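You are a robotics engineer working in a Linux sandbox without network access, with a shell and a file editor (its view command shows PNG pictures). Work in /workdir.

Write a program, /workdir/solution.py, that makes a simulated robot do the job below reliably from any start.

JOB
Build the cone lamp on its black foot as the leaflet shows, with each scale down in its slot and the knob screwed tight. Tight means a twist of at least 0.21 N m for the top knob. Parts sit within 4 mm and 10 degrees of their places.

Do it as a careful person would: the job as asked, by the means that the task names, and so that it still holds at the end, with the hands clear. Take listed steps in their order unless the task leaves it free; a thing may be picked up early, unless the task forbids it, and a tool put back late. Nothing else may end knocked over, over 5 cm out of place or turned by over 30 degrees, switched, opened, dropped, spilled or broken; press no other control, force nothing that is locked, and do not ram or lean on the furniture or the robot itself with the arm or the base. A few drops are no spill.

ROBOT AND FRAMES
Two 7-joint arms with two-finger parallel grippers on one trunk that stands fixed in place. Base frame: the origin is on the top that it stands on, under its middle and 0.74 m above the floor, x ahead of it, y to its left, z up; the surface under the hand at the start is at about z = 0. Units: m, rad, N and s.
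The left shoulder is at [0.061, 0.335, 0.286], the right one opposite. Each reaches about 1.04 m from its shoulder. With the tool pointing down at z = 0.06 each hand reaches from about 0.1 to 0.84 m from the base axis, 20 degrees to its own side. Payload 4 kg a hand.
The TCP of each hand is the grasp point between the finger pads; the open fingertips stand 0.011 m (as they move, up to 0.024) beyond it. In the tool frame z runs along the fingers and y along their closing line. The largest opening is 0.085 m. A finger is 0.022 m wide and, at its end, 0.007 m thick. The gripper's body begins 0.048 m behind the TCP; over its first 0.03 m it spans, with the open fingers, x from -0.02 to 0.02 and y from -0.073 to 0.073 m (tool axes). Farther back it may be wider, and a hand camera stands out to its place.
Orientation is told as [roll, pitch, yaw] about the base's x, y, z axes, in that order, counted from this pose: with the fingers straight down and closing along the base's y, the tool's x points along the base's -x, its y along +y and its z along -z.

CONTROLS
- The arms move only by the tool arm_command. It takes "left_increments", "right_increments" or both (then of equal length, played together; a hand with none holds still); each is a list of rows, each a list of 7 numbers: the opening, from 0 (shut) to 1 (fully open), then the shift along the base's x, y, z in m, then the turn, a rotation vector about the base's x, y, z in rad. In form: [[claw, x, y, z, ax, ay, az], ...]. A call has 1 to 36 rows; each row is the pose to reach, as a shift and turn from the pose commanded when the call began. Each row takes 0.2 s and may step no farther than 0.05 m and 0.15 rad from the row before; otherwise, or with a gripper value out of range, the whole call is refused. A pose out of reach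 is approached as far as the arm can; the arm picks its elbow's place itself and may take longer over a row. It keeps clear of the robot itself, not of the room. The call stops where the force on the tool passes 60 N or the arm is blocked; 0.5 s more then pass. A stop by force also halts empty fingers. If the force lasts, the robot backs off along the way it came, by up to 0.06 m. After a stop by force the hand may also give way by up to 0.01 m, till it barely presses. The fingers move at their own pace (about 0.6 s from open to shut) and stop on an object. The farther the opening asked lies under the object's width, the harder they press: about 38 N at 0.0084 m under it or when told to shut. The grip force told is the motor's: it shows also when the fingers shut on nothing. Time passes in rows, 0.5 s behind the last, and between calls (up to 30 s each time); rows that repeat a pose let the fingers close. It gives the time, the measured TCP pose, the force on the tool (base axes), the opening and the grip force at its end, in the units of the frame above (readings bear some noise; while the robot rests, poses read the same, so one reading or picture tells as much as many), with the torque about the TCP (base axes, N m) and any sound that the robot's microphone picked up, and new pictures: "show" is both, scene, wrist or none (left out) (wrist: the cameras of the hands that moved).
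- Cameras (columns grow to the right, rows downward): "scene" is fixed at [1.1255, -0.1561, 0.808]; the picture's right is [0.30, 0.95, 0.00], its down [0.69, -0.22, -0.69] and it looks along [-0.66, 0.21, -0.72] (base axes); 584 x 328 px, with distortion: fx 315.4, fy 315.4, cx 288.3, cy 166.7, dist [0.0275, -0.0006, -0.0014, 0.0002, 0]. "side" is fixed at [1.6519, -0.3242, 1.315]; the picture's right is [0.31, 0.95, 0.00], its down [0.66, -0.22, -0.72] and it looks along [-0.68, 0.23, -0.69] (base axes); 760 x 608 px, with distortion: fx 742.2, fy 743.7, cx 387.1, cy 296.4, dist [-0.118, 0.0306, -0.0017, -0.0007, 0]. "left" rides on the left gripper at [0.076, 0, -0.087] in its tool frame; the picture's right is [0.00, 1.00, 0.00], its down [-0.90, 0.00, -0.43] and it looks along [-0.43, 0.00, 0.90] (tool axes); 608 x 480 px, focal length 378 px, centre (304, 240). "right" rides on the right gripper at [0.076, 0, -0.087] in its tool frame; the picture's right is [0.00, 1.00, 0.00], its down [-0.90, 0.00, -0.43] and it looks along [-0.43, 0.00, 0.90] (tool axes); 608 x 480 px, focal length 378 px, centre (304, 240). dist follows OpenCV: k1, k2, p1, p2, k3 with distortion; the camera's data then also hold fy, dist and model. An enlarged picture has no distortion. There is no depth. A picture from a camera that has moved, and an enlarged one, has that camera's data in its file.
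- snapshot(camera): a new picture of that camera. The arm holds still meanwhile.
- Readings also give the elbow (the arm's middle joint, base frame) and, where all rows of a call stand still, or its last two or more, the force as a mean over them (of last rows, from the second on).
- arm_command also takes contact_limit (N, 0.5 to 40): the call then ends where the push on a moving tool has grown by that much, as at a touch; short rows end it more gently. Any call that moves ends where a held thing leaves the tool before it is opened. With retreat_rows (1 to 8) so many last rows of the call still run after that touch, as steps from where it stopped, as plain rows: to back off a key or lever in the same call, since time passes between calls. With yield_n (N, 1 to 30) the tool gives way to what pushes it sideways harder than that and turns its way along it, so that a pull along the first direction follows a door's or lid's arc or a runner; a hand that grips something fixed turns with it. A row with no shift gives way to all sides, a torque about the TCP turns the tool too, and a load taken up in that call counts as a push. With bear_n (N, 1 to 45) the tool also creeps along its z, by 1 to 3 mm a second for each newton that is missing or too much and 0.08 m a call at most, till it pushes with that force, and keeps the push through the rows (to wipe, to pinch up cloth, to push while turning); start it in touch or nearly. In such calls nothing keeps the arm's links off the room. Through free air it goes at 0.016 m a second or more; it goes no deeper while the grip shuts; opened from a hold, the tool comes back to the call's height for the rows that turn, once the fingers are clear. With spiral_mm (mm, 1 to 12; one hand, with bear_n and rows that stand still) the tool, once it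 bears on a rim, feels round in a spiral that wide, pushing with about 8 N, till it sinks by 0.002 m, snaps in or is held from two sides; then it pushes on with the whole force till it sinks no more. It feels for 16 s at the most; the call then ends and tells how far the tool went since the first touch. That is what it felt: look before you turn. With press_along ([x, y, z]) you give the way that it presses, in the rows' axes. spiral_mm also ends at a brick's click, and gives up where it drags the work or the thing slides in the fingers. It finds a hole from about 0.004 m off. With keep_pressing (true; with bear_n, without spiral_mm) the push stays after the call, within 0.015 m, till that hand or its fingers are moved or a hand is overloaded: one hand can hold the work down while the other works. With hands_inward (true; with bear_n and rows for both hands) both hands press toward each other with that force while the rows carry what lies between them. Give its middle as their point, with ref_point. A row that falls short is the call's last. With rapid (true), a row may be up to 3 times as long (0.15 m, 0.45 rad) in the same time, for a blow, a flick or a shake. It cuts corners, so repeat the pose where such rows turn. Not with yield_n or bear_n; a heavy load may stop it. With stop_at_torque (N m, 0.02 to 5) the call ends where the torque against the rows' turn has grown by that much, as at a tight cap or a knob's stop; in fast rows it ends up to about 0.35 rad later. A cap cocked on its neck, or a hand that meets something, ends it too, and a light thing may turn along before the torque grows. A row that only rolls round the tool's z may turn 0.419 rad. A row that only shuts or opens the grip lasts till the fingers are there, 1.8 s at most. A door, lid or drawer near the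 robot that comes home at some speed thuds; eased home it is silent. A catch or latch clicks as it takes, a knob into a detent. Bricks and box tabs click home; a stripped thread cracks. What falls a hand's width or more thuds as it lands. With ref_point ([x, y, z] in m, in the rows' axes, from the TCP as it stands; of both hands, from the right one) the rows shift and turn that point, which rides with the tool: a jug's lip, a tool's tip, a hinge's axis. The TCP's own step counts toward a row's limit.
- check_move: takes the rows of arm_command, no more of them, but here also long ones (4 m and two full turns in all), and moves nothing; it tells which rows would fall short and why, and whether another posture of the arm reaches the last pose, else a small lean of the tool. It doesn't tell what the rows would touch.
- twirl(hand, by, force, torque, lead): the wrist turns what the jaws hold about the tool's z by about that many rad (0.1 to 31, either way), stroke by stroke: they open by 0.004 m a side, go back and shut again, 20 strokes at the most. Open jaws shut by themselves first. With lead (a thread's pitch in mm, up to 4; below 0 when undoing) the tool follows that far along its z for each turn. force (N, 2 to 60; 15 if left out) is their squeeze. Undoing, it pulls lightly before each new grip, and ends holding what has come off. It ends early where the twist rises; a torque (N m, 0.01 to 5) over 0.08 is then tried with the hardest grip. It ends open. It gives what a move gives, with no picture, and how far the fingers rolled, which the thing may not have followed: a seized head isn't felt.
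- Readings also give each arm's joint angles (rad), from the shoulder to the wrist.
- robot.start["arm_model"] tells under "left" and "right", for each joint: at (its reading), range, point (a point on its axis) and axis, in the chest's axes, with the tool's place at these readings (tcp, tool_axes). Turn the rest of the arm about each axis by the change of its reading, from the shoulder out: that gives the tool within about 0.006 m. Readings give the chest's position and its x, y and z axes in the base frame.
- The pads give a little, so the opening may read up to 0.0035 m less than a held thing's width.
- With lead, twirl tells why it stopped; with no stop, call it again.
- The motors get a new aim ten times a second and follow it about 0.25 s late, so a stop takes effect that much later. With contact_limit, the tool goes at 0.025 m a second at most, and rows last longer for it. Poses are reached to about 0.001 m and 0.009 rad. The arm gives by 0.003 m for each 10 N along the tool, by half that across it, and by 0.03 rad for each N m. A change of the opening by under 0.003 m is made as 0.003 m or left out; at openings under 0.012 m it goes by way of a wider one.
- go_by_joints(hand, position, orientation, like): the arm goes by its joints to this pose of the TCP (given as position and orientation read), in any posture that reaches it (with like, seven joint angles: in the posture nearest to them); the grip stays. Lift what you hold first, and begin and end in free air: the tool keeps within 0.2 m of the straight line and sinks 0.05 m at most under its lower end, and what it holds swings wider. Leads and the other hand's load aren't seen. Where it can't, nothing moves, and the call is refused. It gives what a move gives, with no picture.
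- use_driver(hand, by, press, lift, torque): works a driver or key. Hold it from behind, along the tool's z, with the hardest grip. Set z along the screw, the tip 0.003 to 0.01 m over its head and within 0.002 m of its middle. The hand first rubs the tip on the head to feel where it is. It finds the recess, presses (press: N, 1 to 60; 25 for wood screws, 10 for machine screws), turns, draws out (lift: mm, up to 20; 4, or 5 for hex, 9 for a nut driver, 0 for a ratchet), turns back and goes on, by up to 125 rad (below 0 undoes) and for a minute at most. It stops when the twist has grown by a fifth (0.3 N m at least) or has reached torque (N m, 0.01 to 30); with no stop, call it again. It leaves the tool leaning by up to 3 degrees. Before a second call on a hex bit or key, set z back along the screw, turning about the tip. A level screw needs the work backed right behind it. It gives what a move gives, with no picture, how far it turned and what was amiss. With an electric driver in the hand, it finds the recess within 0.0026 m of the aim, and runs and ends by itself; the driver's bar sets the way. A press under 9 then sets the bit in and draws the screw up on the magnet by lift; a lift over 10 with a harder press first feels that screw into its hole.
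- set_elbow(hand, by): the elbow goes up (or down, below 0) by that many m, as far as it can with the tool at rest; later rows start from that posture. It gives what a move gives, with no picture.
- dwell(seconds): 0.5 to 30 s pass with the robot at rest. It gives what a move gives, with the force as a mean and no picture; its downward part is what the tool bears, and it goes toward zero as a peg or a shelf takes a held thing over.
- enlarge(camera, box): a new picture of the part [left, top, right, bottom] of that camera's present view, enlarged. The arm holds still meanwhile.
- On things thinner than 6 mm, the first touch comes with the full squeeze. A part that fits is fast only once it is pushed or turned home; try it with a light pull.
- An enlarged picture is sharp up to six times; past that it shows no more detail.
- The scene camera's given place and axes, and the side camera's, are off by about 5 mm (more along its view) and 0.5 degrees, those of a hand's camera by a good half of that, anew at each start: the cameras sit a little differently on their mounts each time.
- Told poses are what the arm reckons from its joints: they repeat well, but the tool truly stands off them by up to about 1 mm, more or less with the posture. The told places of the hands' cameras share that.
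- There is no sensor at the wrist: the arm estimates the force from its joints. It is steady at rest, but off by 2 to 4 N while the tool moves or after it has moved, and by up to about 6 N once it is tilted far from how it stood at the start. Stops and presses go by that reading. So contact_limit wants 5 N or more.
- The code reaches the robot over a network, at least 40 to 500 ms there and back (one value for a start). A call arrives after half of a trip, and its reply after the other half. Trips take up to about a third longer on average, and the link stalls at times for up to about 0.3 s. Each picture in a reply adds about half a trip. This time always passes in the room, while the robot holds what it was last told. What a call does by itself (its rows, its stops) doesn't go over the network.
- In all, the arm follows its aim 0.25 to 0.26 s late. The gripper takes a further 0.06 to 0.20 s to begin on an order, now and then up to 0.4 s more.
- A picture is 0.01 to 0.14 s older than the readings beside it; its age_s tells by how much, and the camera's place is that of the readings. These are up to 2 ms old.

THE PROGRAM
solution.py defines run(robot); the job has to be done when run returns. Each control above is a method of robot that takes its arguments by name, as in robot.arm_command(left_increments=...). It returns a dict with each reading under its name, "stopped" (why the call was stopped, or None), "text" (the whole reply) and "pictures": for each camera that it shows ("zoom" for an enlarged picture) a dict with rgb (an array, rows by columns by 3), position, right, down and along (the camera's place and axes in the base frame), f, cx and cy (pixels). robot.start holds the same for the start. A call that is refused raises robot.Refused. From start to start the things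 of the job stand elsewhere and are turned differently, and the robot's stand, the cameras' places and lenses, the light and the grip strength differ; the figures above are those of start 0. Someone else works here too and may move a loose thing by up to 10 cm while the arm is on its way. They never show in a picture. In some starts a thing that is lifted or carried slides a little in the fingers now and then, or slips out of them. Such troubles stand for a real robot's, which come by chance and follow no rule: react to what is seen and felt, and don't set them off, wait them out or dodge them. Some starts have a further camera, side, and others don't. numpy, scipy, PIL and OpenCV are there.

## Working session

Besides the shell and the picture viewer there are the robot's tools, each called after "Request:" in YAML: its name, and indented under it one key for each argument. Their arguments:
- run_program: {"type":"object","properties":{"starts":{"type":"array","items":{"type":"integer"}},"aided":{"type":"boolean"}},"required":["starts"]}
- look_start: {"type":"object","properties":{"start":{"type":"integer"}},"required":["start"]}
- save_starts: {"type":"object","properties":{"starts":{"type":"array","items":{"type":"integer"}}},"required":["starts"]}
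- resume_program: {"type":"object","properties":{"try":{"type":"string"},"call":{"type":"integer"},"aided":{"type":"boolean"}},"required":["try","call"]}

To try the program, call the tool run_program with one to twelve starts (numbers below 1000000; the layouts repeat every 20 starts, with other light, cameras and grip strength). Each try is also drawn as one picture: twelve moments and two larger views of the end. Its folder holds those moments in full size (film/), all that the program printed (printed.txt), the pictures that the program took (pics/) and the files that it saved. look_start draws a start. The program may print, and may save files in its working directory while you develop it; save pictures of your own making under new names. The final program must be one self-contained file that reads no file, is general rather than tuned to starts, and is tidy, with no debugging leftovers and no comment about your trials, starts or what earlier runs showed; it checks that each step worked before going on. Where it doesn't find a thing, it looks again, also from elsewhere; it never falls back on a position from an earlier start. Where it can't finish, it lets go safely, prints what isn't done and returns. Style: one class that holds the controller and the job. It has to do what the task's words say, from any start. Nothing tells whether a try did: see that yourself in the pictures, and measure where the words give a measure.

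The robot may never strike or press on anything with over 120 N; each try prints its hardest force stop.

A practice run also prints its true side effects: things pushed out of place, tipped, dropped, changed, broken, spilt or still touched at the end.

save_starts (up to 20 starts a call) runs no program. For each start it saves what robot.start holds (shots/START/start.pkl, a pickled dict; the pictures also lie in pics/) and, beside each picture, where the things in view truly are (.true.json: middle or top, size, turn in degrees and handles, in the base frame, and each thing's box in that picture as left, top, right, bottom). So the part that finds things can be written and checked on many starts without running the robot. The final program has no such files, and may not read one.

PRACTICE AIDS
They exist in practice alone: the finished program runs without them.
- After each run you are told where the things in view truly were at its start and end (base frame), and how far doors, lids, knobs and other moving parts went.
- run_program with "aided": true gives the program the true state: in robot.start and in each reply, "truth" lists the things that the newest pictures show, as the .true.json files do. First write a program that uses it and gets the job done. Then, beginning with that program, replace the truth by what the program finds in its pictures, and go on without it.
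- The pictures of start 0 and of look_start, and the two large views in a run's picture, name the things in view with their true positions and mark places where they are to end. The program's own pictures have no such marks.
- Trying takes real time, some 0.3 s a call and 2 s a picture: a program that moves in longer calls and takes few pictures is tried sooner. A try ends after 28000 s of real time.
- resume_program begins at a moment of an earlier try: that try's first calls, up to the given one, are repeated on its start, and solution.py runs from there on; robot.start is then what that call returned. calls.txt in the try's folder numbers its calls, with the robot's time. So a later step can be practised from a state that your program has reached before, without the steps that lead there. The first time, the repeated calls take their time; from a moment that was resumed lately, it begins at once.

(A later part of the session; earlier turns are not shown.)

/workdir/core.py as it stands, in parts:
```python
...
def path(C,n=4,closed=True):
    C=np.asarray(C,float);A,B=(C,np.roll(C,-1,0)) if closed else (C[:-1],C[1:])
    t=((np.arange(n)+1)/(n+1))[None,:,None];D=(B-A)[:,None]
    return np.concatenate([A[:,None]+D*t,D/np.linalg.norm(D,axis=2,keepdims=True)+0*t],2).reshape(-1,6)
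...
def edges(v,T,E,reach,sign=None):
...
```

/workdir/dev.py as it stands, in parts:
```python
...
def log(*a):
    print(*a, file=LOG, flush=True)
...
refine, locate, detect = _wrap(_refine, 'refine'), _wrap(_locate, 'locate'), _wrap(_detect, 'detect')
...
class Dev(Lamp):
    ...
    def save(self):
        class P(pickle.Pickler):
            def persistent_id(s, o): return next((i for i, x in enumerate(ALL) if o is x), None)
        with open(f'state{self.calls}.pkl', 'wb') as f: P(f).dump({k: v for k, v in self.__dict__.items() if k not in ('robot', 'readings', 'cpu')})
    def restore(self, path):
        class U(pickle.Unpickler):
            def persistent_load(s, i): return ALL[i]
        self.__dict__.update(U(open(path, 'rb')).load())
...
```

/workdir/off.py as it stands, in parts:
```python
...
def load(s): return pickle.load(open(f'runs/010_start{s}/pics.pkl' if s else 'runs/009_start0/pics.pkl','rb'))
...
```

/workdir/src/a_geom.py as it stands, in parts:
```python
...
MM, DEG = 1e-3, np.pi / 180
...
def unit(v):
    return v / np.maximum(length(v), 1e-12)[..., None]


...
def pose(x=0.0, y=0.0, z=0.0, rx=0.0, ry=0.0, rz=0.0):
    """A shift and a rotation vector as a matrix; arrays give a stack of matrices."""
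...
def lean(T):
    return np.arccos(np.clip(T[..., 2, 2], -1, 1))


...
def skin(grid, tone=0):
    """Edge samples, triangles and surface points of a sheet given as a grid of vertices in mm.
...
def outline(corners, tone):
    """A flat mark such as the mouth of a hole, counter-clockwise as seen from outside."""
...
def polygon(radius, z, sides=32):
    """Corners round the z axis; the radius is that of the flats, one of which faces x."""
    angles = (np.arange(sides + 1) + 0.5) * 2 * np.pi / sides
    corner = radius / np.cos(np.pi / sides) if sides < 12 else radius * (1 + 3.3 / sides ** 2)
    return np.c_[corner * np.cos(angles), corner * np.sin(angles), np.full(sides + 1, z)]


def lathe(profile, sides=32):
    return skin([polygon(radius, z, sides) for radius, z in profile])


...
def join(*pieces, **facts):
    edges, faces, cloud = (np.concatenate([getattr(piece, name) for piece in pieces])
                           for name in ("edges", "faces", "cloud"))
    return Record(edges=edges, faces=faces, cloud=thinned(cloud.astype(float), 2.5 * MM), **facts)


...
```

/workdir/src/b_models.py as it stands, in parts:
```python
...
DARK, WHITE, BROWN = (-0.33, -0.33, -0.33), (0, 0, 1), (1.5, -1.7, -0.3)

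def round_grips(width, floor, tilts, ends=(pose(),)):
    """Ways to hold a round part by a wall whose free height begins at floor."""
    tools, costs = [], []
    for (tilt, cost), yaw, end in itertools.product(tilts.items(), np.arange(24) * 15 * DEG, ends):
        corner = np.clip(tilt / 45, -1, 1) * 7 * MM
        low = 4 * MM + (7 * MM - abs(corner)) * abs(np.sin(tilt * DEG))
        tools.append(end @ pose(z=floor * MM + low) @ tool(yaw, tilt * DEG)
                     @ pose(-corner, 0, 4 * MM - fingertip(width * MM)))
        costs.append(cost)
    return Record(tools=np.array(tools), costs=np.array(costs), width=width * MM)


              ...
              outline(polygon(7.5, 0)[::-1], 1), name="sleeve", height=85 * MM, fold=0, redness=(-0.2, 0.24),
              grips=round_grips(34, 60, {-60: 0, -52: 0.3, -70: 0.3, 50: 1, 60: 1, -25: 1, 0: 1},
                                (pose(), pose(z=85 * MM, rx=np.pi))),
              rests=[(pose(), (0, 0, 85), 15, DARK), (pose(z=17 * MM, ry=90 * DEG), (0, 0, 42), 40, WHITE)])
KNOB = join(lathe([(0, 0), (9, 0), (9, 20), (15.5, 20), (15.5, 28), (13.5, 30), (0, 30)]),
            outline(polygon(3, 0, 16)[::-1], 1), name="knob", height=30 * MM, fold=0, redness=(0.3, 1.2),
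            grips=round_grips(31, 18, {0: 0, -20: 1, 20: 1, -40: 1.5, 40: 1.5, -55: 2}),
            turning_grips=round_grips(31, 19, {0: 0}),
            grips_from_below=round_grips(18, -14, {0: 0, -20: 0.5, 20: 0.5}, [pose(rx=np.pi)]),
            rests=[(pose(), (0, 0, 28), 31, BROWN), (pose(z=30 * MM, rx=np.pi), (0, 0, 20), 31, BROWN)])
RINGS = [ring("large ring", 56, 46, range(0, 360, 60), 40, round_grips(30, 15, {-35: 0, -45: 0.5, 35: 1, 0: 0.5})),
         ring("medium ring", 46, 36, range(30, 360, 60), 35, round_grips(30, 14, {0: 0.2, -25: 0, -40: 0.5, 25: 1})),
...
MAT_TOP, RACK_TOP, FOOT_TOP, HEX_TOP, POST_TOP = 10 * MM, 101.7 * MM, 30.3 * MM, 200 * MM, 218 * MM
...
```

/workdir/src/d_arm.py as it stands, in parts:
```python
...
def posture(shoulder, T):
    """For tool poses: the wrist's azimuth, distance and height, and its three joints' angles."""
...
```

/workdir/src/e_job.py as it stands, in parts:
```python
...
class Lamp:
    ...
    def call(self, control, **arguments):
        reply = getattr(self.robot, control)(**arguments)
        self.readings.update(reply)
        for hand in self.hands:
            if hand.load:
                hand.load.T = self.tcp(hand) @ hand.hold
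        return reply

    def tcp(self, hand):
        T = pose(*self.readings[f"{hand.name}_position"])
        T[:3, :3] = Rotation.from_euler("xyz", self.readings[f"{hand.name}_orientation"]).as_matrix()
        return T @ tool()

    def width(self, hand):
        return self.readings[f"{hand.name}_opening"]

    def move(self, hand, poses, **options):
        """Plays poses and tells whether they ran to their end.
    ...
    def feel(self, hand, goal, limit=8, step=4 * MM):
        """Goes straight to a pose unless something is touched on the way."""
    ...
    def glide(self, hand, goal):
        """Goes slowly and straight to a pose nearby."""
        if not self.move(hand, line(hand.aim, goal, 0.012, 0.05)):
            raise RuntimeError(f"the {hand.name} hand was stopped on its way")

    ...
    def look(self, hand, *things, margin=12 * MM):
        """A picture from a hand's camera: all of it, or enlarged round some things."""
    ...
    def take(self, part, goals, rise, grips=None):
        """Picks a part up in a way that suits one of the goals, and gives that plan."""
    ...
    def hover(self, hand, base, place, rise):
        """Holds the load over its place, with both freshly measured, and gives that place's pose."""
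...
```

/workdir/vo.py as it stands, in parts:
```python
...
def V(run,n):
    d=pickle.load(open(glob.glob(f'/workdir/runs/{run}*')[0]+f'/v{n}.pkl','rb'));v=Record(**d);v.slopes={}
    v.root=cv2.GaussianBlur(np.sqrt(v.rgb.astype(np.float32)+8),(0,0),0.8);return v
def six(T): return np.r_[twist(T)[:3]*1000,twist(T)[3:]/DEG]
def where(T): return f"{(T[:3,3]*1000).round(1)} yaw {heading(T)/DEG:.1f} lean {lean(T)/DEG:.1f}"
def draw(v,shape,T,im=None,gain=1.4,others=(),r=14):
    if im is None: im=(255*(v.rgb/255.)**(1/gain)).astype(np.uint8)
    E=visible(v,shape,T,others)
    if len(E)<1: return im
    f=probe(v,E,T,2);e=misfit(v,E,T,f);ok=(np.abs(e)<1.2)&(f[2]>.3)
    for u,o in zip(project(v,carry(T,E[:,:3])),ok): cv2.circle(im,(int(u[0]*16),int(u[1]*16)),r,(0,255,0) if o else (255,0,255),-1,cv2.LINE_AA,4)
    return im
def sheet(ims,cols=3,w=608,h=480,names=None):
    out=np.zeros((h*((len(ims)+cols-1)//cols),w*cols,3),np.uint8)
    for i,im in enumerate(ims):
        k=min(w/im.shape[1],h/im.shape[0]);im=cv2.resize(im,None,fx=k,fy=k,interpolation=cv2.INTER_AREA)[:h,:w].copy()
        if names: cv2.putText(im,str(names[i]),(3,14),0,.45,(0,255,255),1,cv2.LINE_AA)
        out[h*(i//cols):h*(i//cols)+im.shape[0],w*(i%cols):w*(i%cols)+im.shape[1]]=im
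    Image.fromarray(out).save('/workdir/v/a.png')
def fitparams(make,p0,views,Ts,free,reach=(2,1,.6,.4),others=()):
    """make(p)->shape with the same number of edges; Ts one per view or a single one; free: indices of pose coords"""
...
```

View /workdir/v/a.png

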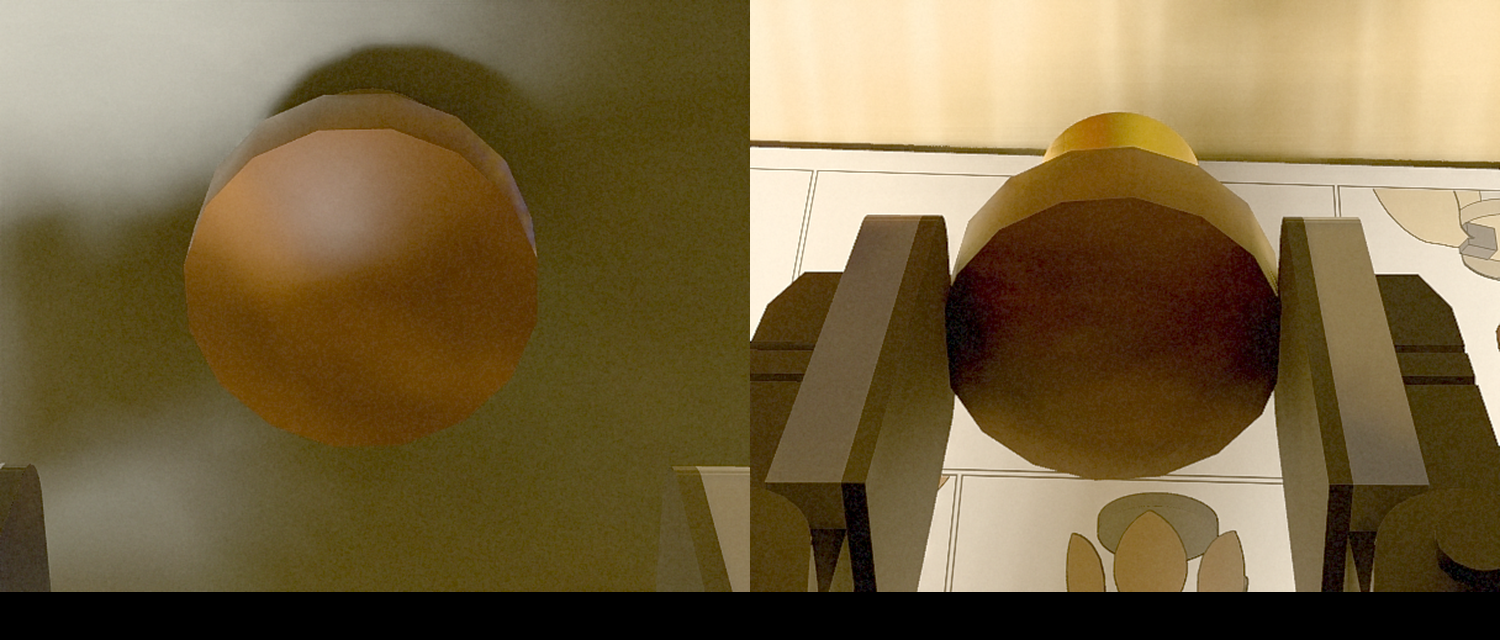

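```bash
cd /workdir && cat > k1.py <<'E'
from vo import *
vs=[V('019',n) for n in (81,82,83,84)]
def fixed(shape_fn,p0):
    return shape_fn
def prism(p):
    R,h1,h2=p
    a=(np.arange(17)+.5)*2*np.pi/16
    c=lambda z:np.c_[R*np.cos(a),R*np.sin(a),np.full(17,z)]
    S=skin([c(h1)*[0,0,1],c(h1),c(h2),c(h2)*[0,0,1]])
    return S
def mk(p):
    S=prism((16,18,30)); R,h1,h2=p
    E=S.edges.copy(); E[:,:2]*=R/16; E[:,2]=(h1+(E[:,2]/MM-18)/12*(h2-h1))*MM
    F=S.faces.copy(); F[...,:2]*=R/16; F[...,2]=(h1+(F[...,2]/MM-18)/12*(h2-h1))*MM
    return Record(edges=E,faces=F,cloud=S.cloud)
best=None
for yaw in np.arange(0,22.5,3.75):
    T=pose(.5937,-.1245,.010,rz=yaw*DEG)
    p,T=fitparams(mk,(16,19,31),vs,T,[0,1,5],reach=(3,2,1,.6,.4))
    f=refine(mk(p),T,vs,(1e-5,)*6,.3*MM)
    print(yaw,p,where(T),f.share)
    if best is None or f.share>best[0]: best=(f.share,p,T)
_,p,T=best
sheet([draw(v,mk(p),T) for v in vs],2,700,500)
E
python k1.py
```

```text
0.0 [16.04 20.8  29.97] [ 594.1 -124.5   10. ] yaw 7.0 lean 0.0 0.4803138664481728
3.75 [16.04 20.8  29.97] [ 594.1 -124.4   10. ] yaw 7.0 lean 0.0 0.48018291854071854
7.5 [16.04 20.8  29.97] [ 594.1 -124.4   10. ] yaw 7.0 lean 0.0 0.48059482589641395
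11.25 [16.04 20.79 29.97] [ 594.1 -124.5   10. ] yaw 7.1 lean 0.0 0.48042343984389646
15.0 [16.04 20.84 29.98] [ 594.1 -124.4   10. ] yaw 7.1 lean 0.0 0.483182468227119
18.75 [15.99 20.8  30.15] [ 594.2 -124.4   10. ] yaw 23.3 lean 0.0 0.38884137408424657
```

View /workdir/v/a.png

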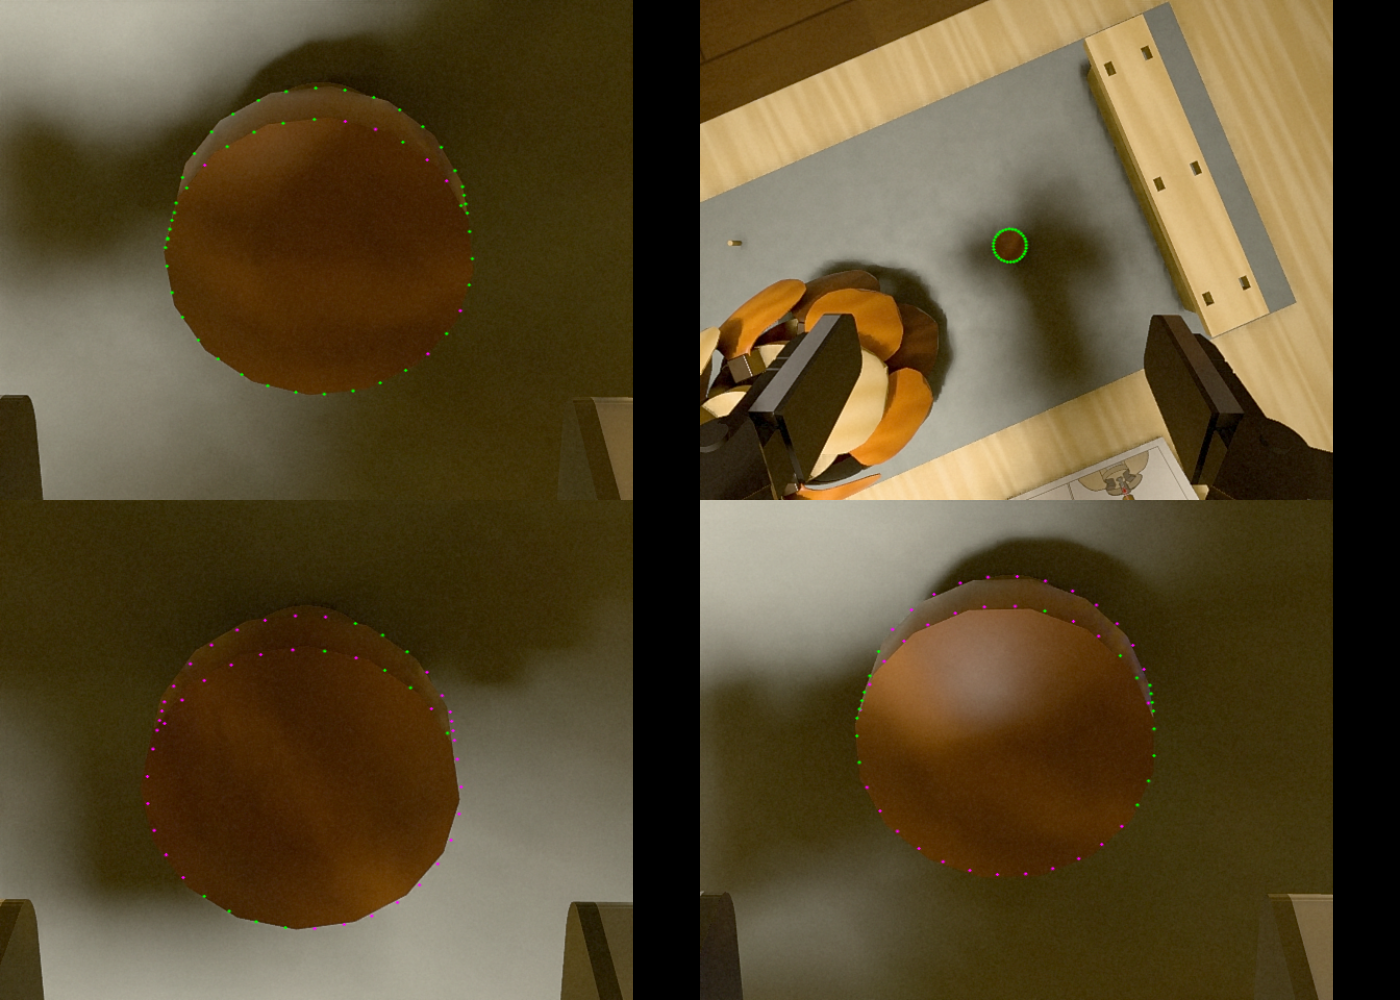

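```bash
cd /workdir && cat > k2.py <<'E'
from vo import *
def mk(p,base=(9,0,20)):
    r,h0,h1=p; R=16;h2=30
    a=(np.arange(17)+.5)*2*np.pi/16
    c=lambda z:np.c_[R*np.cos(a),R*np.sin(a),np.full(17,z)]
    A=skin([c(20)*[0,0,1],c(20),c(h2),c(h2)*[0,0,1]])
    B=lathe([(0,0),(9,0),(9,20)])
    for X in (A.edges[:,:3],A.faces): X[...,2]=(h1+(X[...,2]/MM-20)/10*(h2-h1))*MM
    for X in (B.edges[:,:3],B.faces): X[...,2]=(h0+(X[...,2]/MM)/20*(h1-h0))*MM; X[...,:2]*=r/9
    return join(A,B)
ims=[]
for n in (81,83,84):
    v=V('019',n)
    p,T=fitparams(mk,(9,0,20),[v],pose(.5941,-.1244,.010,rz=7*DEG),[0,1,2,5],reach=(2,1,.6,.4))
    print(n,p,where(T),refine(mk(p),T,[v],(1e-5,)*6,.3*MM).share); ims.append(draw(v,mk(p),T))
v=V('019',86)
T0=v.tcp@v.hold; print('old hold',six(v.hold@pose(rx=np.pi)), where(T0))
tcp84=None
best=None
for yaw in np.arange(0,22.5,5.6):
    T=pose(*(T0[:3,3]+unit(T0[:3,3]-v.T[:3,3])*.006),rz=yaw*DEG)
    p,T=fitparams(mk,(9,0,20),[v],T,[0,1,2,5],reach=(3,2,1,.6,.4))
    s=refine(mk(p),T,[v],(1e-5,)*6,.3*MM).share
    print(p,where(T),s,(inv(v.tcp)@T)[:3,3]*1000)
    if best is None or s>best[0]: best=(s,p,T)
ims.append(draw(v,mk(best[1]),best[2]))
sheet(ims,2,700,500)
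E
python k2.py
```

```text
81 [ 8.61 -0.87 20.97] [ 594.1 -124.1   10.5] yaw 7.2 lean 0.0 0.8070968504280445
83 [ 8.79  0.01 20.94] [ 594.7 -124.6   10.7] yaw 6.9 lean 0.0 0.6982894848677711
84 [ 8.91  1.73 20.9 ] [ 594.1 -124.5   10.7] yaw 6.7 lean 0.0 0.8370166319104283
old hold [  0.08   0.29  42.6    0.01   0.26 105.24] [ 437.8 -141.2  231. ] yaw -59.8 lean 0.2
[ 8.98  0.17 20.86] [ 435.3 -142.4  225.6] yaw 4.9 lean 0.0 0.850326044543076 [-2.41 -0.61 48.04]
[ 9.03  0.29 20.86] [ 435.3 -142.4  225.6] yaw 4.9 lean 0.0 0.8506151216642176 [-2.41 -0.61 48.04]
[ 8.98  0.18 20.86] [ 435.3 -142.4  225.6] yaw 4.9 lean 0.0 0.8505382802704454 [-2.41 -0.61 48.04]
[ 9.03  0.29 20.86] [ 435.3 -142.4  225.6] yaw 4.9 lean 0.0 0.8500677931616762 [-2.41 -0.61 48.04]
[ 8.98  0.17 20.86] [ 435.3 -142.4  225.6] yaw 27.4 lean 0.0 0.8505373968249219 [-2.41 -0.61 48.04]
```

View /workdir/v/a.png

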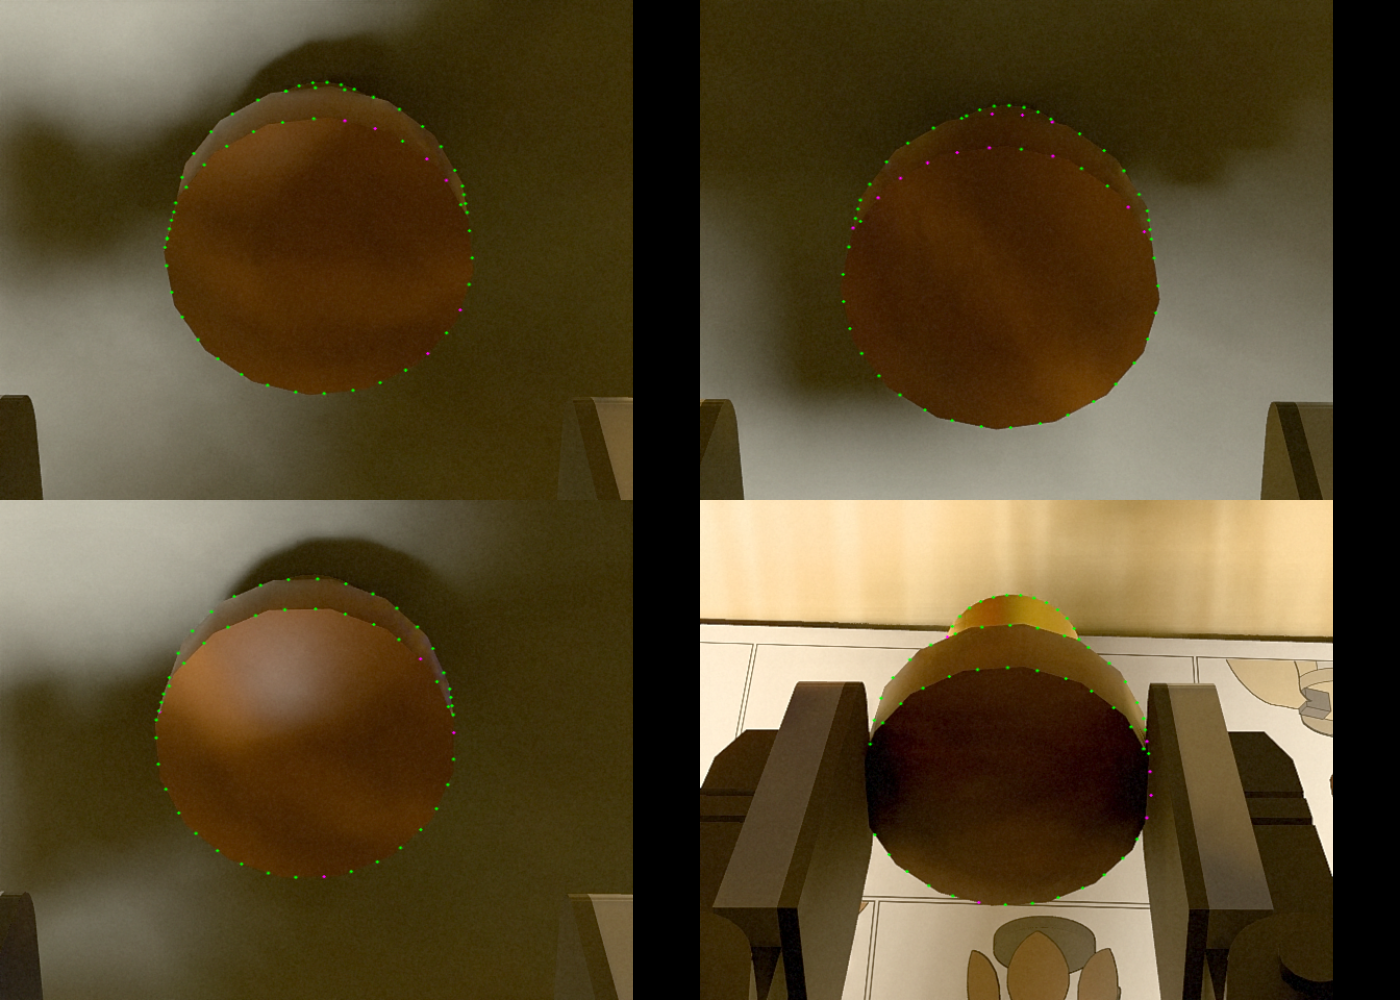

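```bash
cd /workdir && cat build.sh
python - <<'E'
import re
p='src/b_models.py'; s=open(p).read()
old=s[s.index('KNOB = join('):s.index('RINGS = [')]
new='''KNOB = join(lathe([(0, 0), (9, 0), (9, 21)]), lathe([(0, 21), (15.8, 21), (15.8, 30), (0, 30)], 16),
            outline(polygon(15.8, 30, 16), 0), outline(polygon(3, 0, 16)[::-1], 1),
            name="knob", height=30 * MM, fold=16, redness=(0.3, 1.2),
            grips=round_grips(31.5, 18, {0: 0, -20: 1, 20: 1, -40: 1.5, 40: 1.5, -55: 2}, 16),
            turning_grips=round_grips(31.5, 19, {0: 0}, 16),
            grips_from_below=round_grips(18, -14, {0: 0, -20: 0.5, 20: 0.5}, 16, [pose(rx=np.pi)]),
            rests=[(pose(), (0, 0, 28), 31, BROWN), (pose(z=30 * MM, rx=np.pi), (0, 0, 20), 31, BROWN)])
'''
s=s.replace(old,new)
s=s.replace('def round_grips(width, floor, tilts, ends=(pose(),)):','def round_grips(width, floor, tilts, sides=24, ends=(pose(),)):')
s=s.replace('np.arange(24) * 15 * DEG, ends):','np.arange(sides) * 2 * np.pi / sides, ends):')
s=s.replace('''-25: 1, 0: 1},
                                (pose(), pose(z=85''','''-25: 1, 0: 1}, 24,
                                (pose(), pose(z=85''')
open(p,'w').write(s)
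E
cat > x1.py <<'E'
def MAIN(d):
    d.restore('/workdir/runs/019_start0/state539.pkl'); d.calls = 539
    self = d
    def st(tag):
        T = self.tcp(hand); K = T @ hold
        log(f"  {tag}: knob-post {(K[:3,3]-self.foot.T[:3,3])*1000} roll {posture(hand.shoulder,T)[5]:.2f} F {np.array(self.readings[hand.name+'_force'])} M {np.array(self.readings[hand.name+'_wrist_torque'])*100} w {self.width(hand)*1000:.1f} t {self.readings['t']:.0f}")
    places, rise = pose(z=POST_TOP, rz=np.arange(24) * 15 * DEG), 0.014
    plan = self.take(self.knob, self.foot.T @ places, rise, KNOB.turning_grips)
    hand = plan.hand
    place = min(places, key=lambda p: abs(posture(hand.shoulder, self.foot.T @ p @ inv(hand.hold))[5] + 2.4))
    goal = self.hover(hand, self.foot, place, rise)
    hold = hand.hold; log('hold', hold[:3, 3] * 1000, 180 - lean(hold) / DEG)
    self.glide(hand, pose(z=3 * MM) @ goal @ inv(hand.hold)); st('over')
    self.save()
    self.feel(hand, pose(z=-8 * MM) @ goal @ inv(hand.hold), 7, MM); st('touch')
    self.look(hand, self.knob)
    for k in range(4):
        axis = pose(*self.knob.T[:2, 3])
        poses = axis @ pose(rz=-np.arange(1, 10) * 0.14) @ inv(axis) @ hand.aim
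        self.move(hand, poses, bear_n=6); st('rolled')
    self.look(hand, self.knob)
    self.save()
    self.feel(hand, pose(z=5 * MM) @ hand.aim, 8, MM); st('pull')
    self.look(hand, self.knob)
E
./build.sh x1.py; sed -n 535,545p runs/019_start0/calls.txt | cut -c1-150
```

```text
#!/bin/bash
# build.sh [final | MAINFILE]
cd /workdir
if [ "$1" = final ]; then cat src/[a-z]_*.py > solution.py; else
{ cat src/[a-y]_*.py; echo; echo "STEPS=[n for n in 'survey thread insert_scale move_up screw_knob search clear_round_foot set_aside hand_over review'.split() if hasattr(Lamp,n)]"; echo "def MAIN(d): d.build()"; cat dev.py; [ -n "$1" ] && cat $1; } > solution.py; fi
python -c "import solution"
535 970.0 s arm_command
536 971.6 s arm_command
537 973.2 s arm_command
538 975.0 s arm_command
539 975.3 s enlarge
540 976.9 s arm_command
541 980.1 s arm_command
542 983.3 s arm_command
543 984.4 s arm_command
544 987.2 s arm_command
545 989.8 s arm_command
```

Request:
resume_program:
  try: "019_start0"
  call: 539

```text
start 0: the program ran to its end; ended at 1029 s after 27 calls; force stops 0; side effects: lamp knob is still touched; picture: runs/020_start0/film.png
truly, at the start (base frame, m): light sleeve middle [0.453, 0.088, 0.052], turned -139.0 degrees; large lamp ring middle [0.622, -0.077, 0.029], turned 141.0 degrees; large veneer scale middle [0.743, -0.135, 0.069], turned 135.0 degrees; large veneer scale middle [0.673, -0.206, 0.069], turned 135.0 degrees; large veneer scale middle [0.602, -0.277, 0.069], turned 135.0 degrees; large veneer scale middle [0.791, -0.183, 0.069], turned -45.0 degrees; large veneer scale middle [0.72, -0.253, 0.069], turned -45.0 degrees; large veneer scale middle [0.65, -0.324, 0.069], turned -45.0 degrees; medium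 lamp ring middle [0.482, -0.194, 0.027], turned -125.0 degrees; medium veneer scale middle [0.28, 0.328, 0.078], turned 135.0 degrees; medium veneer scale middle [0.209, 0.258, 0.078], turned 135.0 degrees; medium veneer scale middle [0.138, 0.187, 0.078], turned 135.0 degrees; medium veneer scale middle [0.335, 0.273, 0.078], turned -45.0 degrees; medium veneer scale middle [0.265, 0.202, 0.078], turned -45.0 degrees; medium veneer scale middle [0.194, 0.131, 0.078], turned -45.0 degrees; small lamp ring middle [0.545, 0.146, 0.014], turned -18.0 degrees
truly, at the end (base frame, m): light sleeve middle [0.439, -0.028, 0.072], turned -124.0 degrees; large lamp ring middle [0.439, -0.028, 0.134], turned -163.0 degrees; large veneer scale middle [0.378, -0.047, 0.092], turned -163.0 degrees; large veneer scale middle [0.485, -0.072, 0.092], turned -44.0 degrees; large veneer scale middle [0.424, -0.09, 0.092], turned -104.0 degrees; large veneer scale middle [0.392, 0.016, 0.092], turned 136.0 degrees; large veneer scale middle [0.5, -0.01, 0.092], turned 16.0 degrees; large veneer scale middle [0.453, 0.034, 0.092], turned 76.0 degrees; medium lamp ring middle [0.439, -0.028, 0.172], turned -167.0 degrees; medium veneer scale middle [0.382, -0.011, 0.141], turned 163.0 degrees; medium veneer scale middle [0.453, -0.085, 0.141], turned -76.0 degrees; medium veneer scale middle [0.396, -0.068, 0.141], turned -137.0 degrees; medium veneer scale middle [0.495, -0.045, 0.141], turned -17.0 degrees; medium veneer scale middle [0.425, 0.029, 0.141], turned 104.0 degrees; medium veneer scale middle [0.482, 0.013, 0.141], turned 44.0 degrees; small lamp ring middle [0.438, -0.028, 0.194], turned 76.0 degrees
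```

```bash
cd /workdir; cat runs/020*/log.txt | cut -c1-300; cat runs/020*/printed.txt | head; cd runs/020_start0; python - <<'E'
from PIL import Image
import pickle, numpy as np, glob
ns=sorted(int(f[1:-4]) for f in glob.glob('v*.pkl'))[-3:]
W=Image.new('RGB',(1500,400))
for i,n in enumerate(ns):
    r=pickle.load(open(f'v{n}.pkl','rb'))['rgb']; im=Image.fromarray((255*(r/255.)**0.55).astype(np.uint8)); im.thumbnail((500,400)); W.paste(im,(i*500,0))
W.save('/workdir/v/a.png')
E
```

```text
   plan knob at [ 593.9 -126.6   12.8] yaw -44.9 lean 0.3: right cost 0.0 tool lean 0 lift [ 0.  0. 45.] posture [ 0.   0.9 -0.8]
    locate knob v81 [-1.5  1.8 -2.3 -0.5  0.1  6.9] share 0.85 n 122
    feel #548 True off [-0.2  0.3 -0.5] F [ 0.4 -0.5  1.3] M [-0.6  1.5  0.7]
    grip True w 31.2 f 31.8 F [ 0.2 -0.7  1.8]
    feel #550 True off [-0.1  0.1  0.3] F [ 0.  -0.5 -1.2] M [0.7 1.2 0.6]
    locate small ring v82 [ 0.6 -0.3  0.1 -0.   0.  -0.1] share 0.69 n 125
    refine held v83 [-0.2 -0.9  0.8 -0.1  0.1  0. ] share 0.81 n 116
    locate held v83 [-0.2 -0.9  0.9 -0.1  0.  -0. ] share 0.82 n 116
hold [-0.6 -0.7 43.4] 0.169548286971974
  over: knob-post [ -0.5  -0.4 220.8] roll -2.33 F [ 0.9 -0.3  0.9] M [ 5. 20.  5.] w 31.2 t 1012
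    feel #558 True off [ 0.2 -0.3 -0.2] F [1.2 1.  1.7] M [-1.9  2.8 -0.7]
  touch: knob-post [  0.1  -0.1 209.8] roll -2.33 F [1.2 1.  1.7] M [-19.  28.  -7.] w 31.2 t 1015
  rolled: knob-post [ -0.    0.3 205.4] roll -1.06 F [-1.9 -2.2  5.1] M [  5. -11.   8.] w 31.2 t 1018
  rolled: knob-post [  0.9   0.9 205. ] roll 0.19 F [0.6 0.2 3.4] M [1. 6. 6.] w 31.2 t 1021
  rolled: knob-post [  1.8   0.2 204.8] roll 1.46 F [-0.9 -0.7  7. ] M [-25.   4.   8.] w 31.2 t 1024
  rolled: knob-post [  1.2  -0.7 204.5] roll 2.72 F [-1.  -3.4  5.7] M [ 7. 16. 17.] w 31.2 t 1026
    feel #565 True off [ 0.  0. -5.] F [ 1.2 -2.5 -3. ] M [1.7 0.7 1.4]
  pull: knob-post [  1.2  -0.7 204.5] roll 2.72 F [ 1.2 -2.5 -3. ] M [17.  7. 14.] w 31.2 t 1029
end #566 t=1029 cpu=1
```

View /workdir/v/a.png

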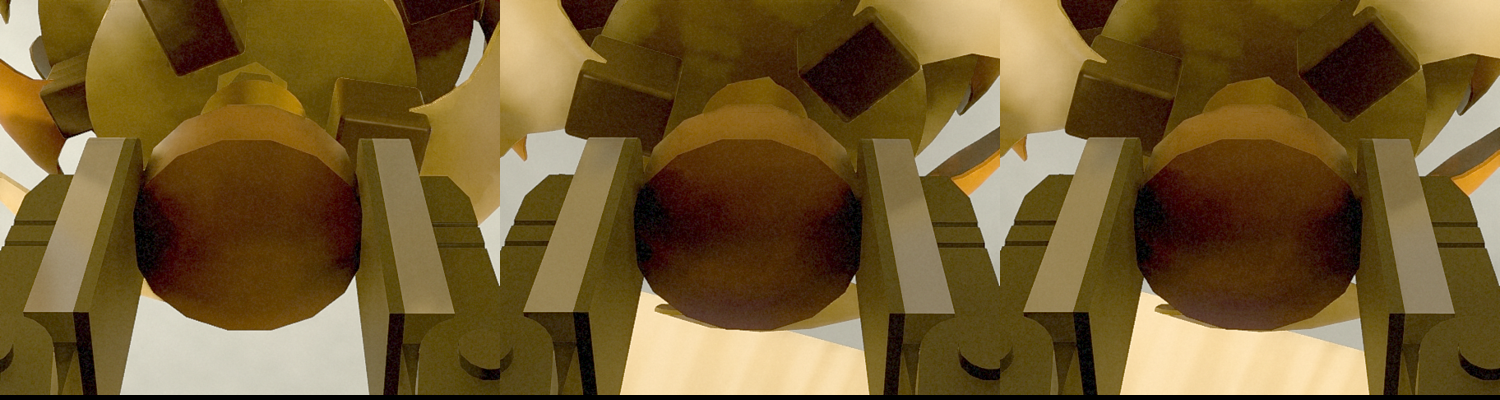

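```bash
cd /workdir && ls runs/020_start0/*.pkl | grep state; cat > x1.py <<'E'
def MAIN(d):
    d.restore('/workdir/runs/020_start0/state557.pkl'); d.calls = 557
    self = d; hand = self.hands[1]; hold = hand.hold
    def st(tag):
        T = self.tcp(hand); K = T @ hold
        log(f"  {tag}: knob-post {(K[:3,3]-self.foot.T[:3,3])*1000} tcp {(T[:3,3]-self.foot.T[:3,3])*1000} roll {posture(hand.shoulder,T)[5]:.2f} F {np.array(self.readings[hand.name+'_force'])} M {np.array(self.readings[hand.name+'_wrist_torque'])*100} w {self.width(hand)*1000:.1f} t {self.readings['t']:.0f}")
    self.feel(hand, pose(z=-21 * MM) @ hand.aim, 7, 2 * MM); st('touch')
    self.look(hand, self.knob)
    hand.load = None
    for k in range(3):
        r = self.call("twirl", hand=hand.name, by=25, torque=0.3, lead=1); st('twirl'); log(r['text'])
        self.look(hand, self.rings[2])
E
./build.sh x1.py
```

```text
runs/020_start0/state557.pkl
runs/020_start0/state564.pkl
```

Request:
resume_program:
  try: "020_start0"
  call: 557

```text
start 0: the program ran to its end; ended at 1046 s after 8 calls; force stops 0; side effects: none; picture: runs/021_start0/film.png
truly, at the start (base frame, m): light sleeve middle [0.453, 0.088, 0.052], turned -139.0 degrees; large lamp ring middle [0.622, -0.077, 0.029], turned 141.0 degrees; large veneer scale middle [0.743, -0.135, 0.069], turned 135.0 degrees; large veneer scale middle [0.673, -0.206, 0.069], turned 135.0 degrees; large veneer scale middle [0.602, -0.277, 0.069], turned 135.0 degrees; large veneer scale middle [0.791, -0.183, 0.069], turned -45.0 degrees; large veneer scale middle [0.72, -0.253, 0.069], turned -45.0 degrees; large veneer scale middle [0.65, -0.324, 0.069], turned -45.0 degrees; medium lamp ring middle [0.482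, -0.194, 0.027], turned -125.0 degrees; medium veneer scale middle [0.28, 0.328, 0.078], turned 135.0 degrees; medium veneer scale middle [0.209, 0.258, 0.078], turned 135.0 degrees; medium veneer scale middle [0.138, 0.187, 0.078], turned 135.0 degrees; medium veneer scale middle [0.335, 0.273, 0.078], turned -45.0 degrees; medium veneer scale middle [0.265, 0.202, 0.078], turned -45.0 degrees; medium veneer scale middle [0.194, 0.131, 0.078], turned -45.0 degrees; small lamp ring middle [0.545, 0.146, 0.014], turned -18.0 degrees
truly, at the end (base frame, m): large lamp ring middle [0.439, -0.028, 0.134], turned -163.0 degrees; large veneer scale middle [0.378, -0.047, 0.092], turned -163.0 degrees; large veneer scale middle [0.485, -0.072, 0.092], turned -44.0 degrees; large veneer scale middle [0.424, -0.09, 0.092], turned -104.0 degrees; large veneer scale middle [0.392, 0.016, 0.092], turned 136.0 degrees; large veneer scale middle [0.5, -0.01, 0.092], turned 16.0 degrees; large veneer scale middle [0.453, 0.034, 0.092], turned 76.0 degrees; medium lamp ring middle [0.439, -0.028, 0.172], turned -166.0 degrees; medium veneer scale middle [0.382, -0.012, 0.141], turned 165.0 degrees; medium veneer scale middle [0.453, -0.085, 0.141], turned -76.0 degrees; medium veneer scale middle [0.396, -0.068, 0.141], turned -137.0 degrees; medium veneer scale middle [0.496, -0.045, 0.141], turned -17.0 degrees; medium veneer scale middle [0.425, 0.029, 0.141], turned 102.0 degrees; medium veneer scale middle [0.481, 0.013, 0.141], turned 44.0 degrees; small lamp ring middle [0.438, -0.028, 0.194], turned 75.0 degrees; small veneer scale middle [0.47, -0.059, 0.186], turned -45.0 degrees
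```

```bash
cd /workdir; grep -v '^left_\|^chest' runs/021*/log.txt | cut -c1-300; cat runs/021*/printed.txt | head; cat > lastv.py <<'E'
import sys,glob,pickle,numpy as np
from PIL import Image
d=glob.glob(f'/workdir/runs/{sys.argv[1]}*')[0]
ns=[int(a) for a in sys.argv[2:]]
if len(ns)==1 and ns[0]<0: ns=sorted(int(f.split('/v')[-1][:-4]) for f in glob.glob(d+'/v*.pkl'))[ns[0]:]
import os
c=min(3,len(ns)); W=Image.new('RGB',(500*c,400*((len(ns)+2)//3)))
for i,n in enumerate(ns):
    if os.path.exists(f'{d}/v{n}.jpg'): im=Image.open(f'{d}/v{n}.jpg')
    else: im=Image.fromarray((255*(pickle.load(open(f'{d}/v{n}.pkl','rb'))['rgb']/255.)**0.6).astype(np.uint8))
    im.thumbnail((500,400)); W.paste(im,(i%3*500,i//3*400))
W.save('/workdir/v/a.png')
E
python lastv.py 021 -3
```

```text
      #558 arm_command stopped in row 6 (right hand): touch []
    feel #558 False off [ 0.2  0.8 16.5] F [ 0.9 -0.1  1. ] M [-0.6  2.3 -0.6]
  touch: knob-post [  0.    0.9 216.5] tcp [ -0.3   1.6 259.9] roll -2.33 F [ 0.9 -0.1  1. ] M [-6. 23. -6.] w 31.2 t 1014
      #560 twirl the grip shut on nothing ['fingers rolled: 5.411', 'strokes: 2', 'stopped: the grip shut on nothing']
  twirl: knob-post [ -1.6   1.8 213.3] tcp [ -0.7   1.8 256.7] roll -0.06 F [-0.7 -0.5  2.5] M [29. -8. 18.] w 0.0 t 1040
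t: 1039.7
right_position: [0.4365, -0.0262, 0.2567]
right_orientation: [0.002, -0.002, -2.396]
right_force: [-0.7, -0.5, 2.5]
right_mean force: [-0.7, -0.51, 2.47]
right_wrist_torque: [0.29, -0.08, 0.18]
right_opening: 0.0
right_finger_force: 29.3
right_joint angles: [0.552, 0.468, -0.197, 1.424, 0.094, 1.26, -0.014]
right_elbow: [0.223, -0.2362, 0.662]
fingers rolled: 5.411
strokes: 2
stopped: the grip shut on nothing
      #562 twirl the jaws are shut, and hold nothing ['fingers rolled: 0.0', 'strokes: 0', 'stopped: the jaws are shut, and hold nothing']
  twirl: knob-post [ -1.6   1.8 213.3] tcp [ -0.7   1.8 256.7] roll -0.06 F [-0.7 -0.5  2.5] M [30. -8. 18.] w 0.0 t 1042
t: 1042.5
right_position: [0.4365, -0.0262, 0.2567]
right_orientation: [0.002, -0.002, -2.396]
right_force: [-0.7, -0.5, 2.5]
right_mean force: [-0.69, -0.5, 2.46]
right_wrist_torque: [0.3, -0.08, 0.18]
right_opening: 0.0
right_finger_force: 28.7
right_joint angles: [0.552, 0.468, -0.197, 1.424, 0.094, 1.26, -0.012]
right_elbow: [0.223, -0.2362, 0.662]
fingers rolled: 0.0
strokes: 0
stopped: the jaws are shut, and hold nothing
      #564 twirl the jaws are shut, and hold nothing ['fingers rolled: 0.0', 'strokes: 0', 'stopped: the jaws are shut, and hold nothing']
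  twirl: knob-post [ -1.6   1.8 213.3] tcp [ -0.7   1.8 256.7] roll -0.06 F [-0.7 -0.5  2.5] M [28. -8. 18.] w 0.0 t 1045
t: 1045.4
right_position: [0.4365, -0.0262, 0.2567]
right_orientation: [0.002, -0.002, -2.396]
right_force: [-0.7, -0.5, 2.5]
right_mean force: [-0.68, -0.51, 2.47]
right_wrist_torque: [0.28, -0.08, 0.18]
right_opening: 0.0
right_finger_force: 29.4
right_joint angles: [0.552, 0.468, -0.197, 1.424, 0.094, 1.26, -0.012]
right_elbow: [0.223, -0.2362, 0.662]
fingers rolled: 0.0
strokes: 0
stopped: the jaws are shut, and hold nothing
end #565 t=1045 cpu=0
```

View /workdir/v/a.png

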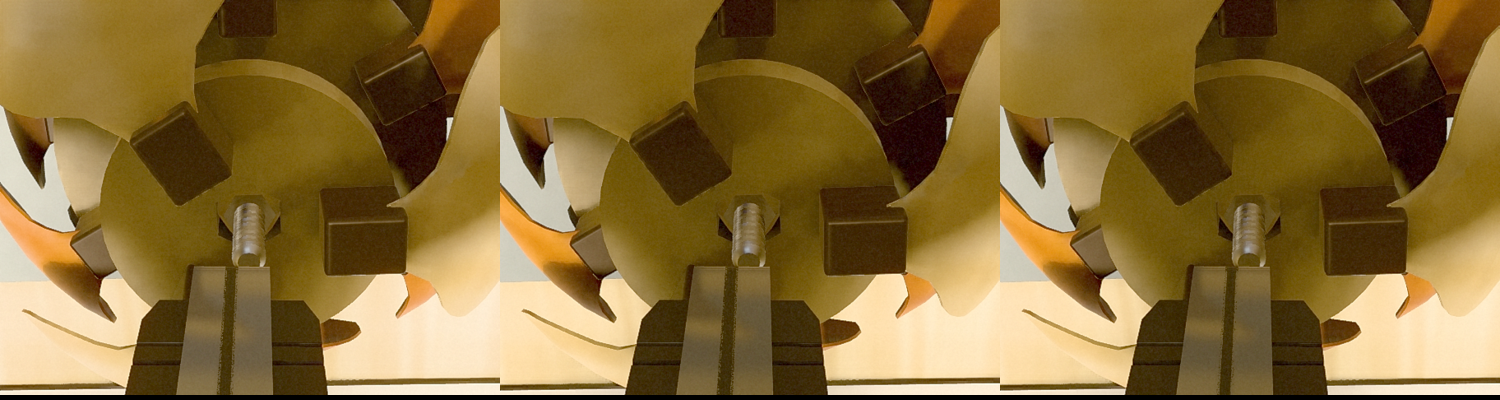

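```bash
cd /workdir && cat > x1.py <<'E'
def MAIN(d):
    d.restore('/workdir/runs/020_start0/state557.pkl'); d.calls = 557
    self = d; hand = self.hands[1]; hold = hand.hold
    def st(tag):
        T = self.tcp(hand); K = T @ hold
        log(f"  {tag}: knob-post {(K[:3,3]-self.foot.T[:3,3])*1000} tcp {(T[:3,3]-self.foot.T[:3,3])*1000} roll {posture(hand.shoulder,T)[5]:.2f} F {np.array(self.readings[hand.name+'_force'])} M {np.array(self.readings[hand.name+'_wrist_torque'])*100} w {self.width(hand)*1000:.1f} t {self.readings['t']:.0f}")
    self.feel(hand, pose(0.001, 0.0015, -21 * MM) @ hand.aim, 7, 2 * MM); st('touch')
    self.move(hand, np.array([hand.aim] * 3), bear_n=8, spiral_mm=3); st('spiral')
    self.look(hand, self.knob)
    if self.knob.T[2, 3] > 0.21: return
    hand.load = None
    for k in range(3):
        r = self.call("twirl", hand=hand.name, by=25, torque=0.3, lead=1); st('twirl')
        self.look(hand, self.rings[2])
E
./build.sh x1.py
```

```text
(no output)
```

Request:
resume_program:
  try: "020_start0"
  call: 557

```text
start 0: the program ran to its end; ended at 1203 s after 9 calls; force stops 0; side effects: none; picture: runs/022_start0/film.png
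truly, at the start (base frame, m): light sleeve middle [0.453, 0.088, 0.052], turned -139.0 degrees; large lamp ring middle [0.622, -0.077, 0.029], turned 141.0 degrees; large veneer scale middle [0.743, -0.135, 0.069], turned 135.0 degrees; large veneer scale middle [0.673, -0.206, 0.069], turned 135.0 degrees; large veneer scale middle [0.602, -0.277, 0.069], turned 135.0 degrees; large veneer scale middle [0.791, -0.183, 0.069], turned -45.0 degrees; large veneer scale middle [0.72, -0.253, 0.069], turned -45.0 degrees; large veneer scale middle [0.65, -0.324, 0.069], turned -45.0 degrees; medium lamp ring middle [0.482, -0.194, 0.027], turned -125.0 degrees; medium veneer scale middle [0.28, 0.328, 0.078], turned 135.0 degrees; medium veneer scale middle [0.209, 0.258, 0.078], turned 135.0 degrees; medium veneer scale middle [0.138, 0.187, 0.078], turned 135.0 degrees; medium veneer scale middle [0.335, 0.273, 0.078], turned -45.0 degrees; medium veneer scale middle [0.265, 0.202, 0.078], turned -45.0 degrees; medium veneer scale middle [0.194, 0.131, 0.078], turned -45.0 degrees; small lamp ring middle [0.545, 0.146, 0.014], turned -18.0 degrees
truly, at the end (base frame, m): large lamp ring middle [0.439, -0.028, 0.134], turned -163.0 degrees; large veneer scale middle [0.378, -0.047, 0.092], turned -163.0 degrees; large veneer scale middle [0.485, -0.072, 0.092], turned -44.0 degrees; large veneer scale middle [0.424, -0.09, 0.092], turned -104.0 degrees; large veneer scale middle [0.5, -0.01, 0.092], turned 16.0 degrees; large veneer scale middle [0.453, 0.034, 0.092], turned 78.0 degrees; medium lamp ring middle [0.439, -0.028, 0.171], turned -167.0 degrees; medium veneer scale middle [0.382, -0.011, 0.141], turned 163.0 degrees; medium veneer scale middle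 [0.452, -0.086, 0.141], turned -76.0 degrees; medium veneer scale middle [0.396, -0.069, 0.141], turned -137.0 degrees; medium veneer scale middle [0.495, -0.046, 0.141], turned -17.0 degrees; medium veneer scale middle [0.425, 0.029, 0.141], turned 103.0 degrees; medium veneer scale middle [0.482, 0.012, 0.141], turned 43.0 degrees; small lamp ring middle [0.439, -0.028, 0.194], turned 75.0 degrees; small veneer scale middle [0.47, -0.06, 0.186], turned -45.0 degrees; small veneer scale middle [0.45, 0.015, 0.186], turned 75.0 degrees
```

```bash
cd /workdir; cat runs/022*/log.txt | cut -c1-400; python lastv.py 022 -3
```

```text
      #558 arm_command stopped in row 6 (right hand): touch []
    feel #558 False off [-0.2 -0.4 16.5] F [ 0.6 -0.1  1.4] M [-0.9  1.9 -0.6]
  touch: knob-post [  0.6   1.2 216.5] tcp [  0.3   1.9 259.9] roll -2.33 F [ 0.6 -0.1  1.4] M [-9. 19. -6.] w 31.2 t 1014
      #559 arm_command stopped in row 3 (right hand): it sank and bears again, or is held from two sides; the commanded pose is now the measured one ['the right tool went since the first touch: [-0.0007, -0.0019, -0.0112]']
  spiral: knob-post [  0.5  -0.7 205.4] tcp [ -0.6   0.1 248.8] roll -2.32 F [ 0.8 -0.1  1.7] M [  7. -11.  11.] w 31.2 t 1020
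      #561 twirl  ['fingers rolled: 17.977', 'strokes: 6']
  twirl: knob-post [  1.4  -0.6 201.6] tcp [  0.7  -0.3 245. ] roll 3.09 F [-0.4 -0.8  1. ] M [ -4. -10.   4.] w 47.2 t 1087
      #563 twirl  ['fingers rolled: 13.09', 'strokes: 5']
  twirl: knob-post [  1.7  -0.3 198. ] tcp [  1.2  -0.1 241.4] roll -2.68 F [-0.3  0.2  0.4] M [ 6. -2. 23.] w 47.2 t 1151
      #565 twirl the twist at the wrist rose to the torque asked for ['fingers rolled: 6.51', 'strokes: 5', 'stopped: the twist at the wrist rose to the torque asked for']
  twirl: knob-post [  0.2   1.3 196.6] tcp [  0.5  -0.4 240. ] roll 1.11 F [-0.1 -0.2  0.4] M [ 4.  6. 11.] w 47.2 t 1202
end #566 t=1202 cpu=0
```

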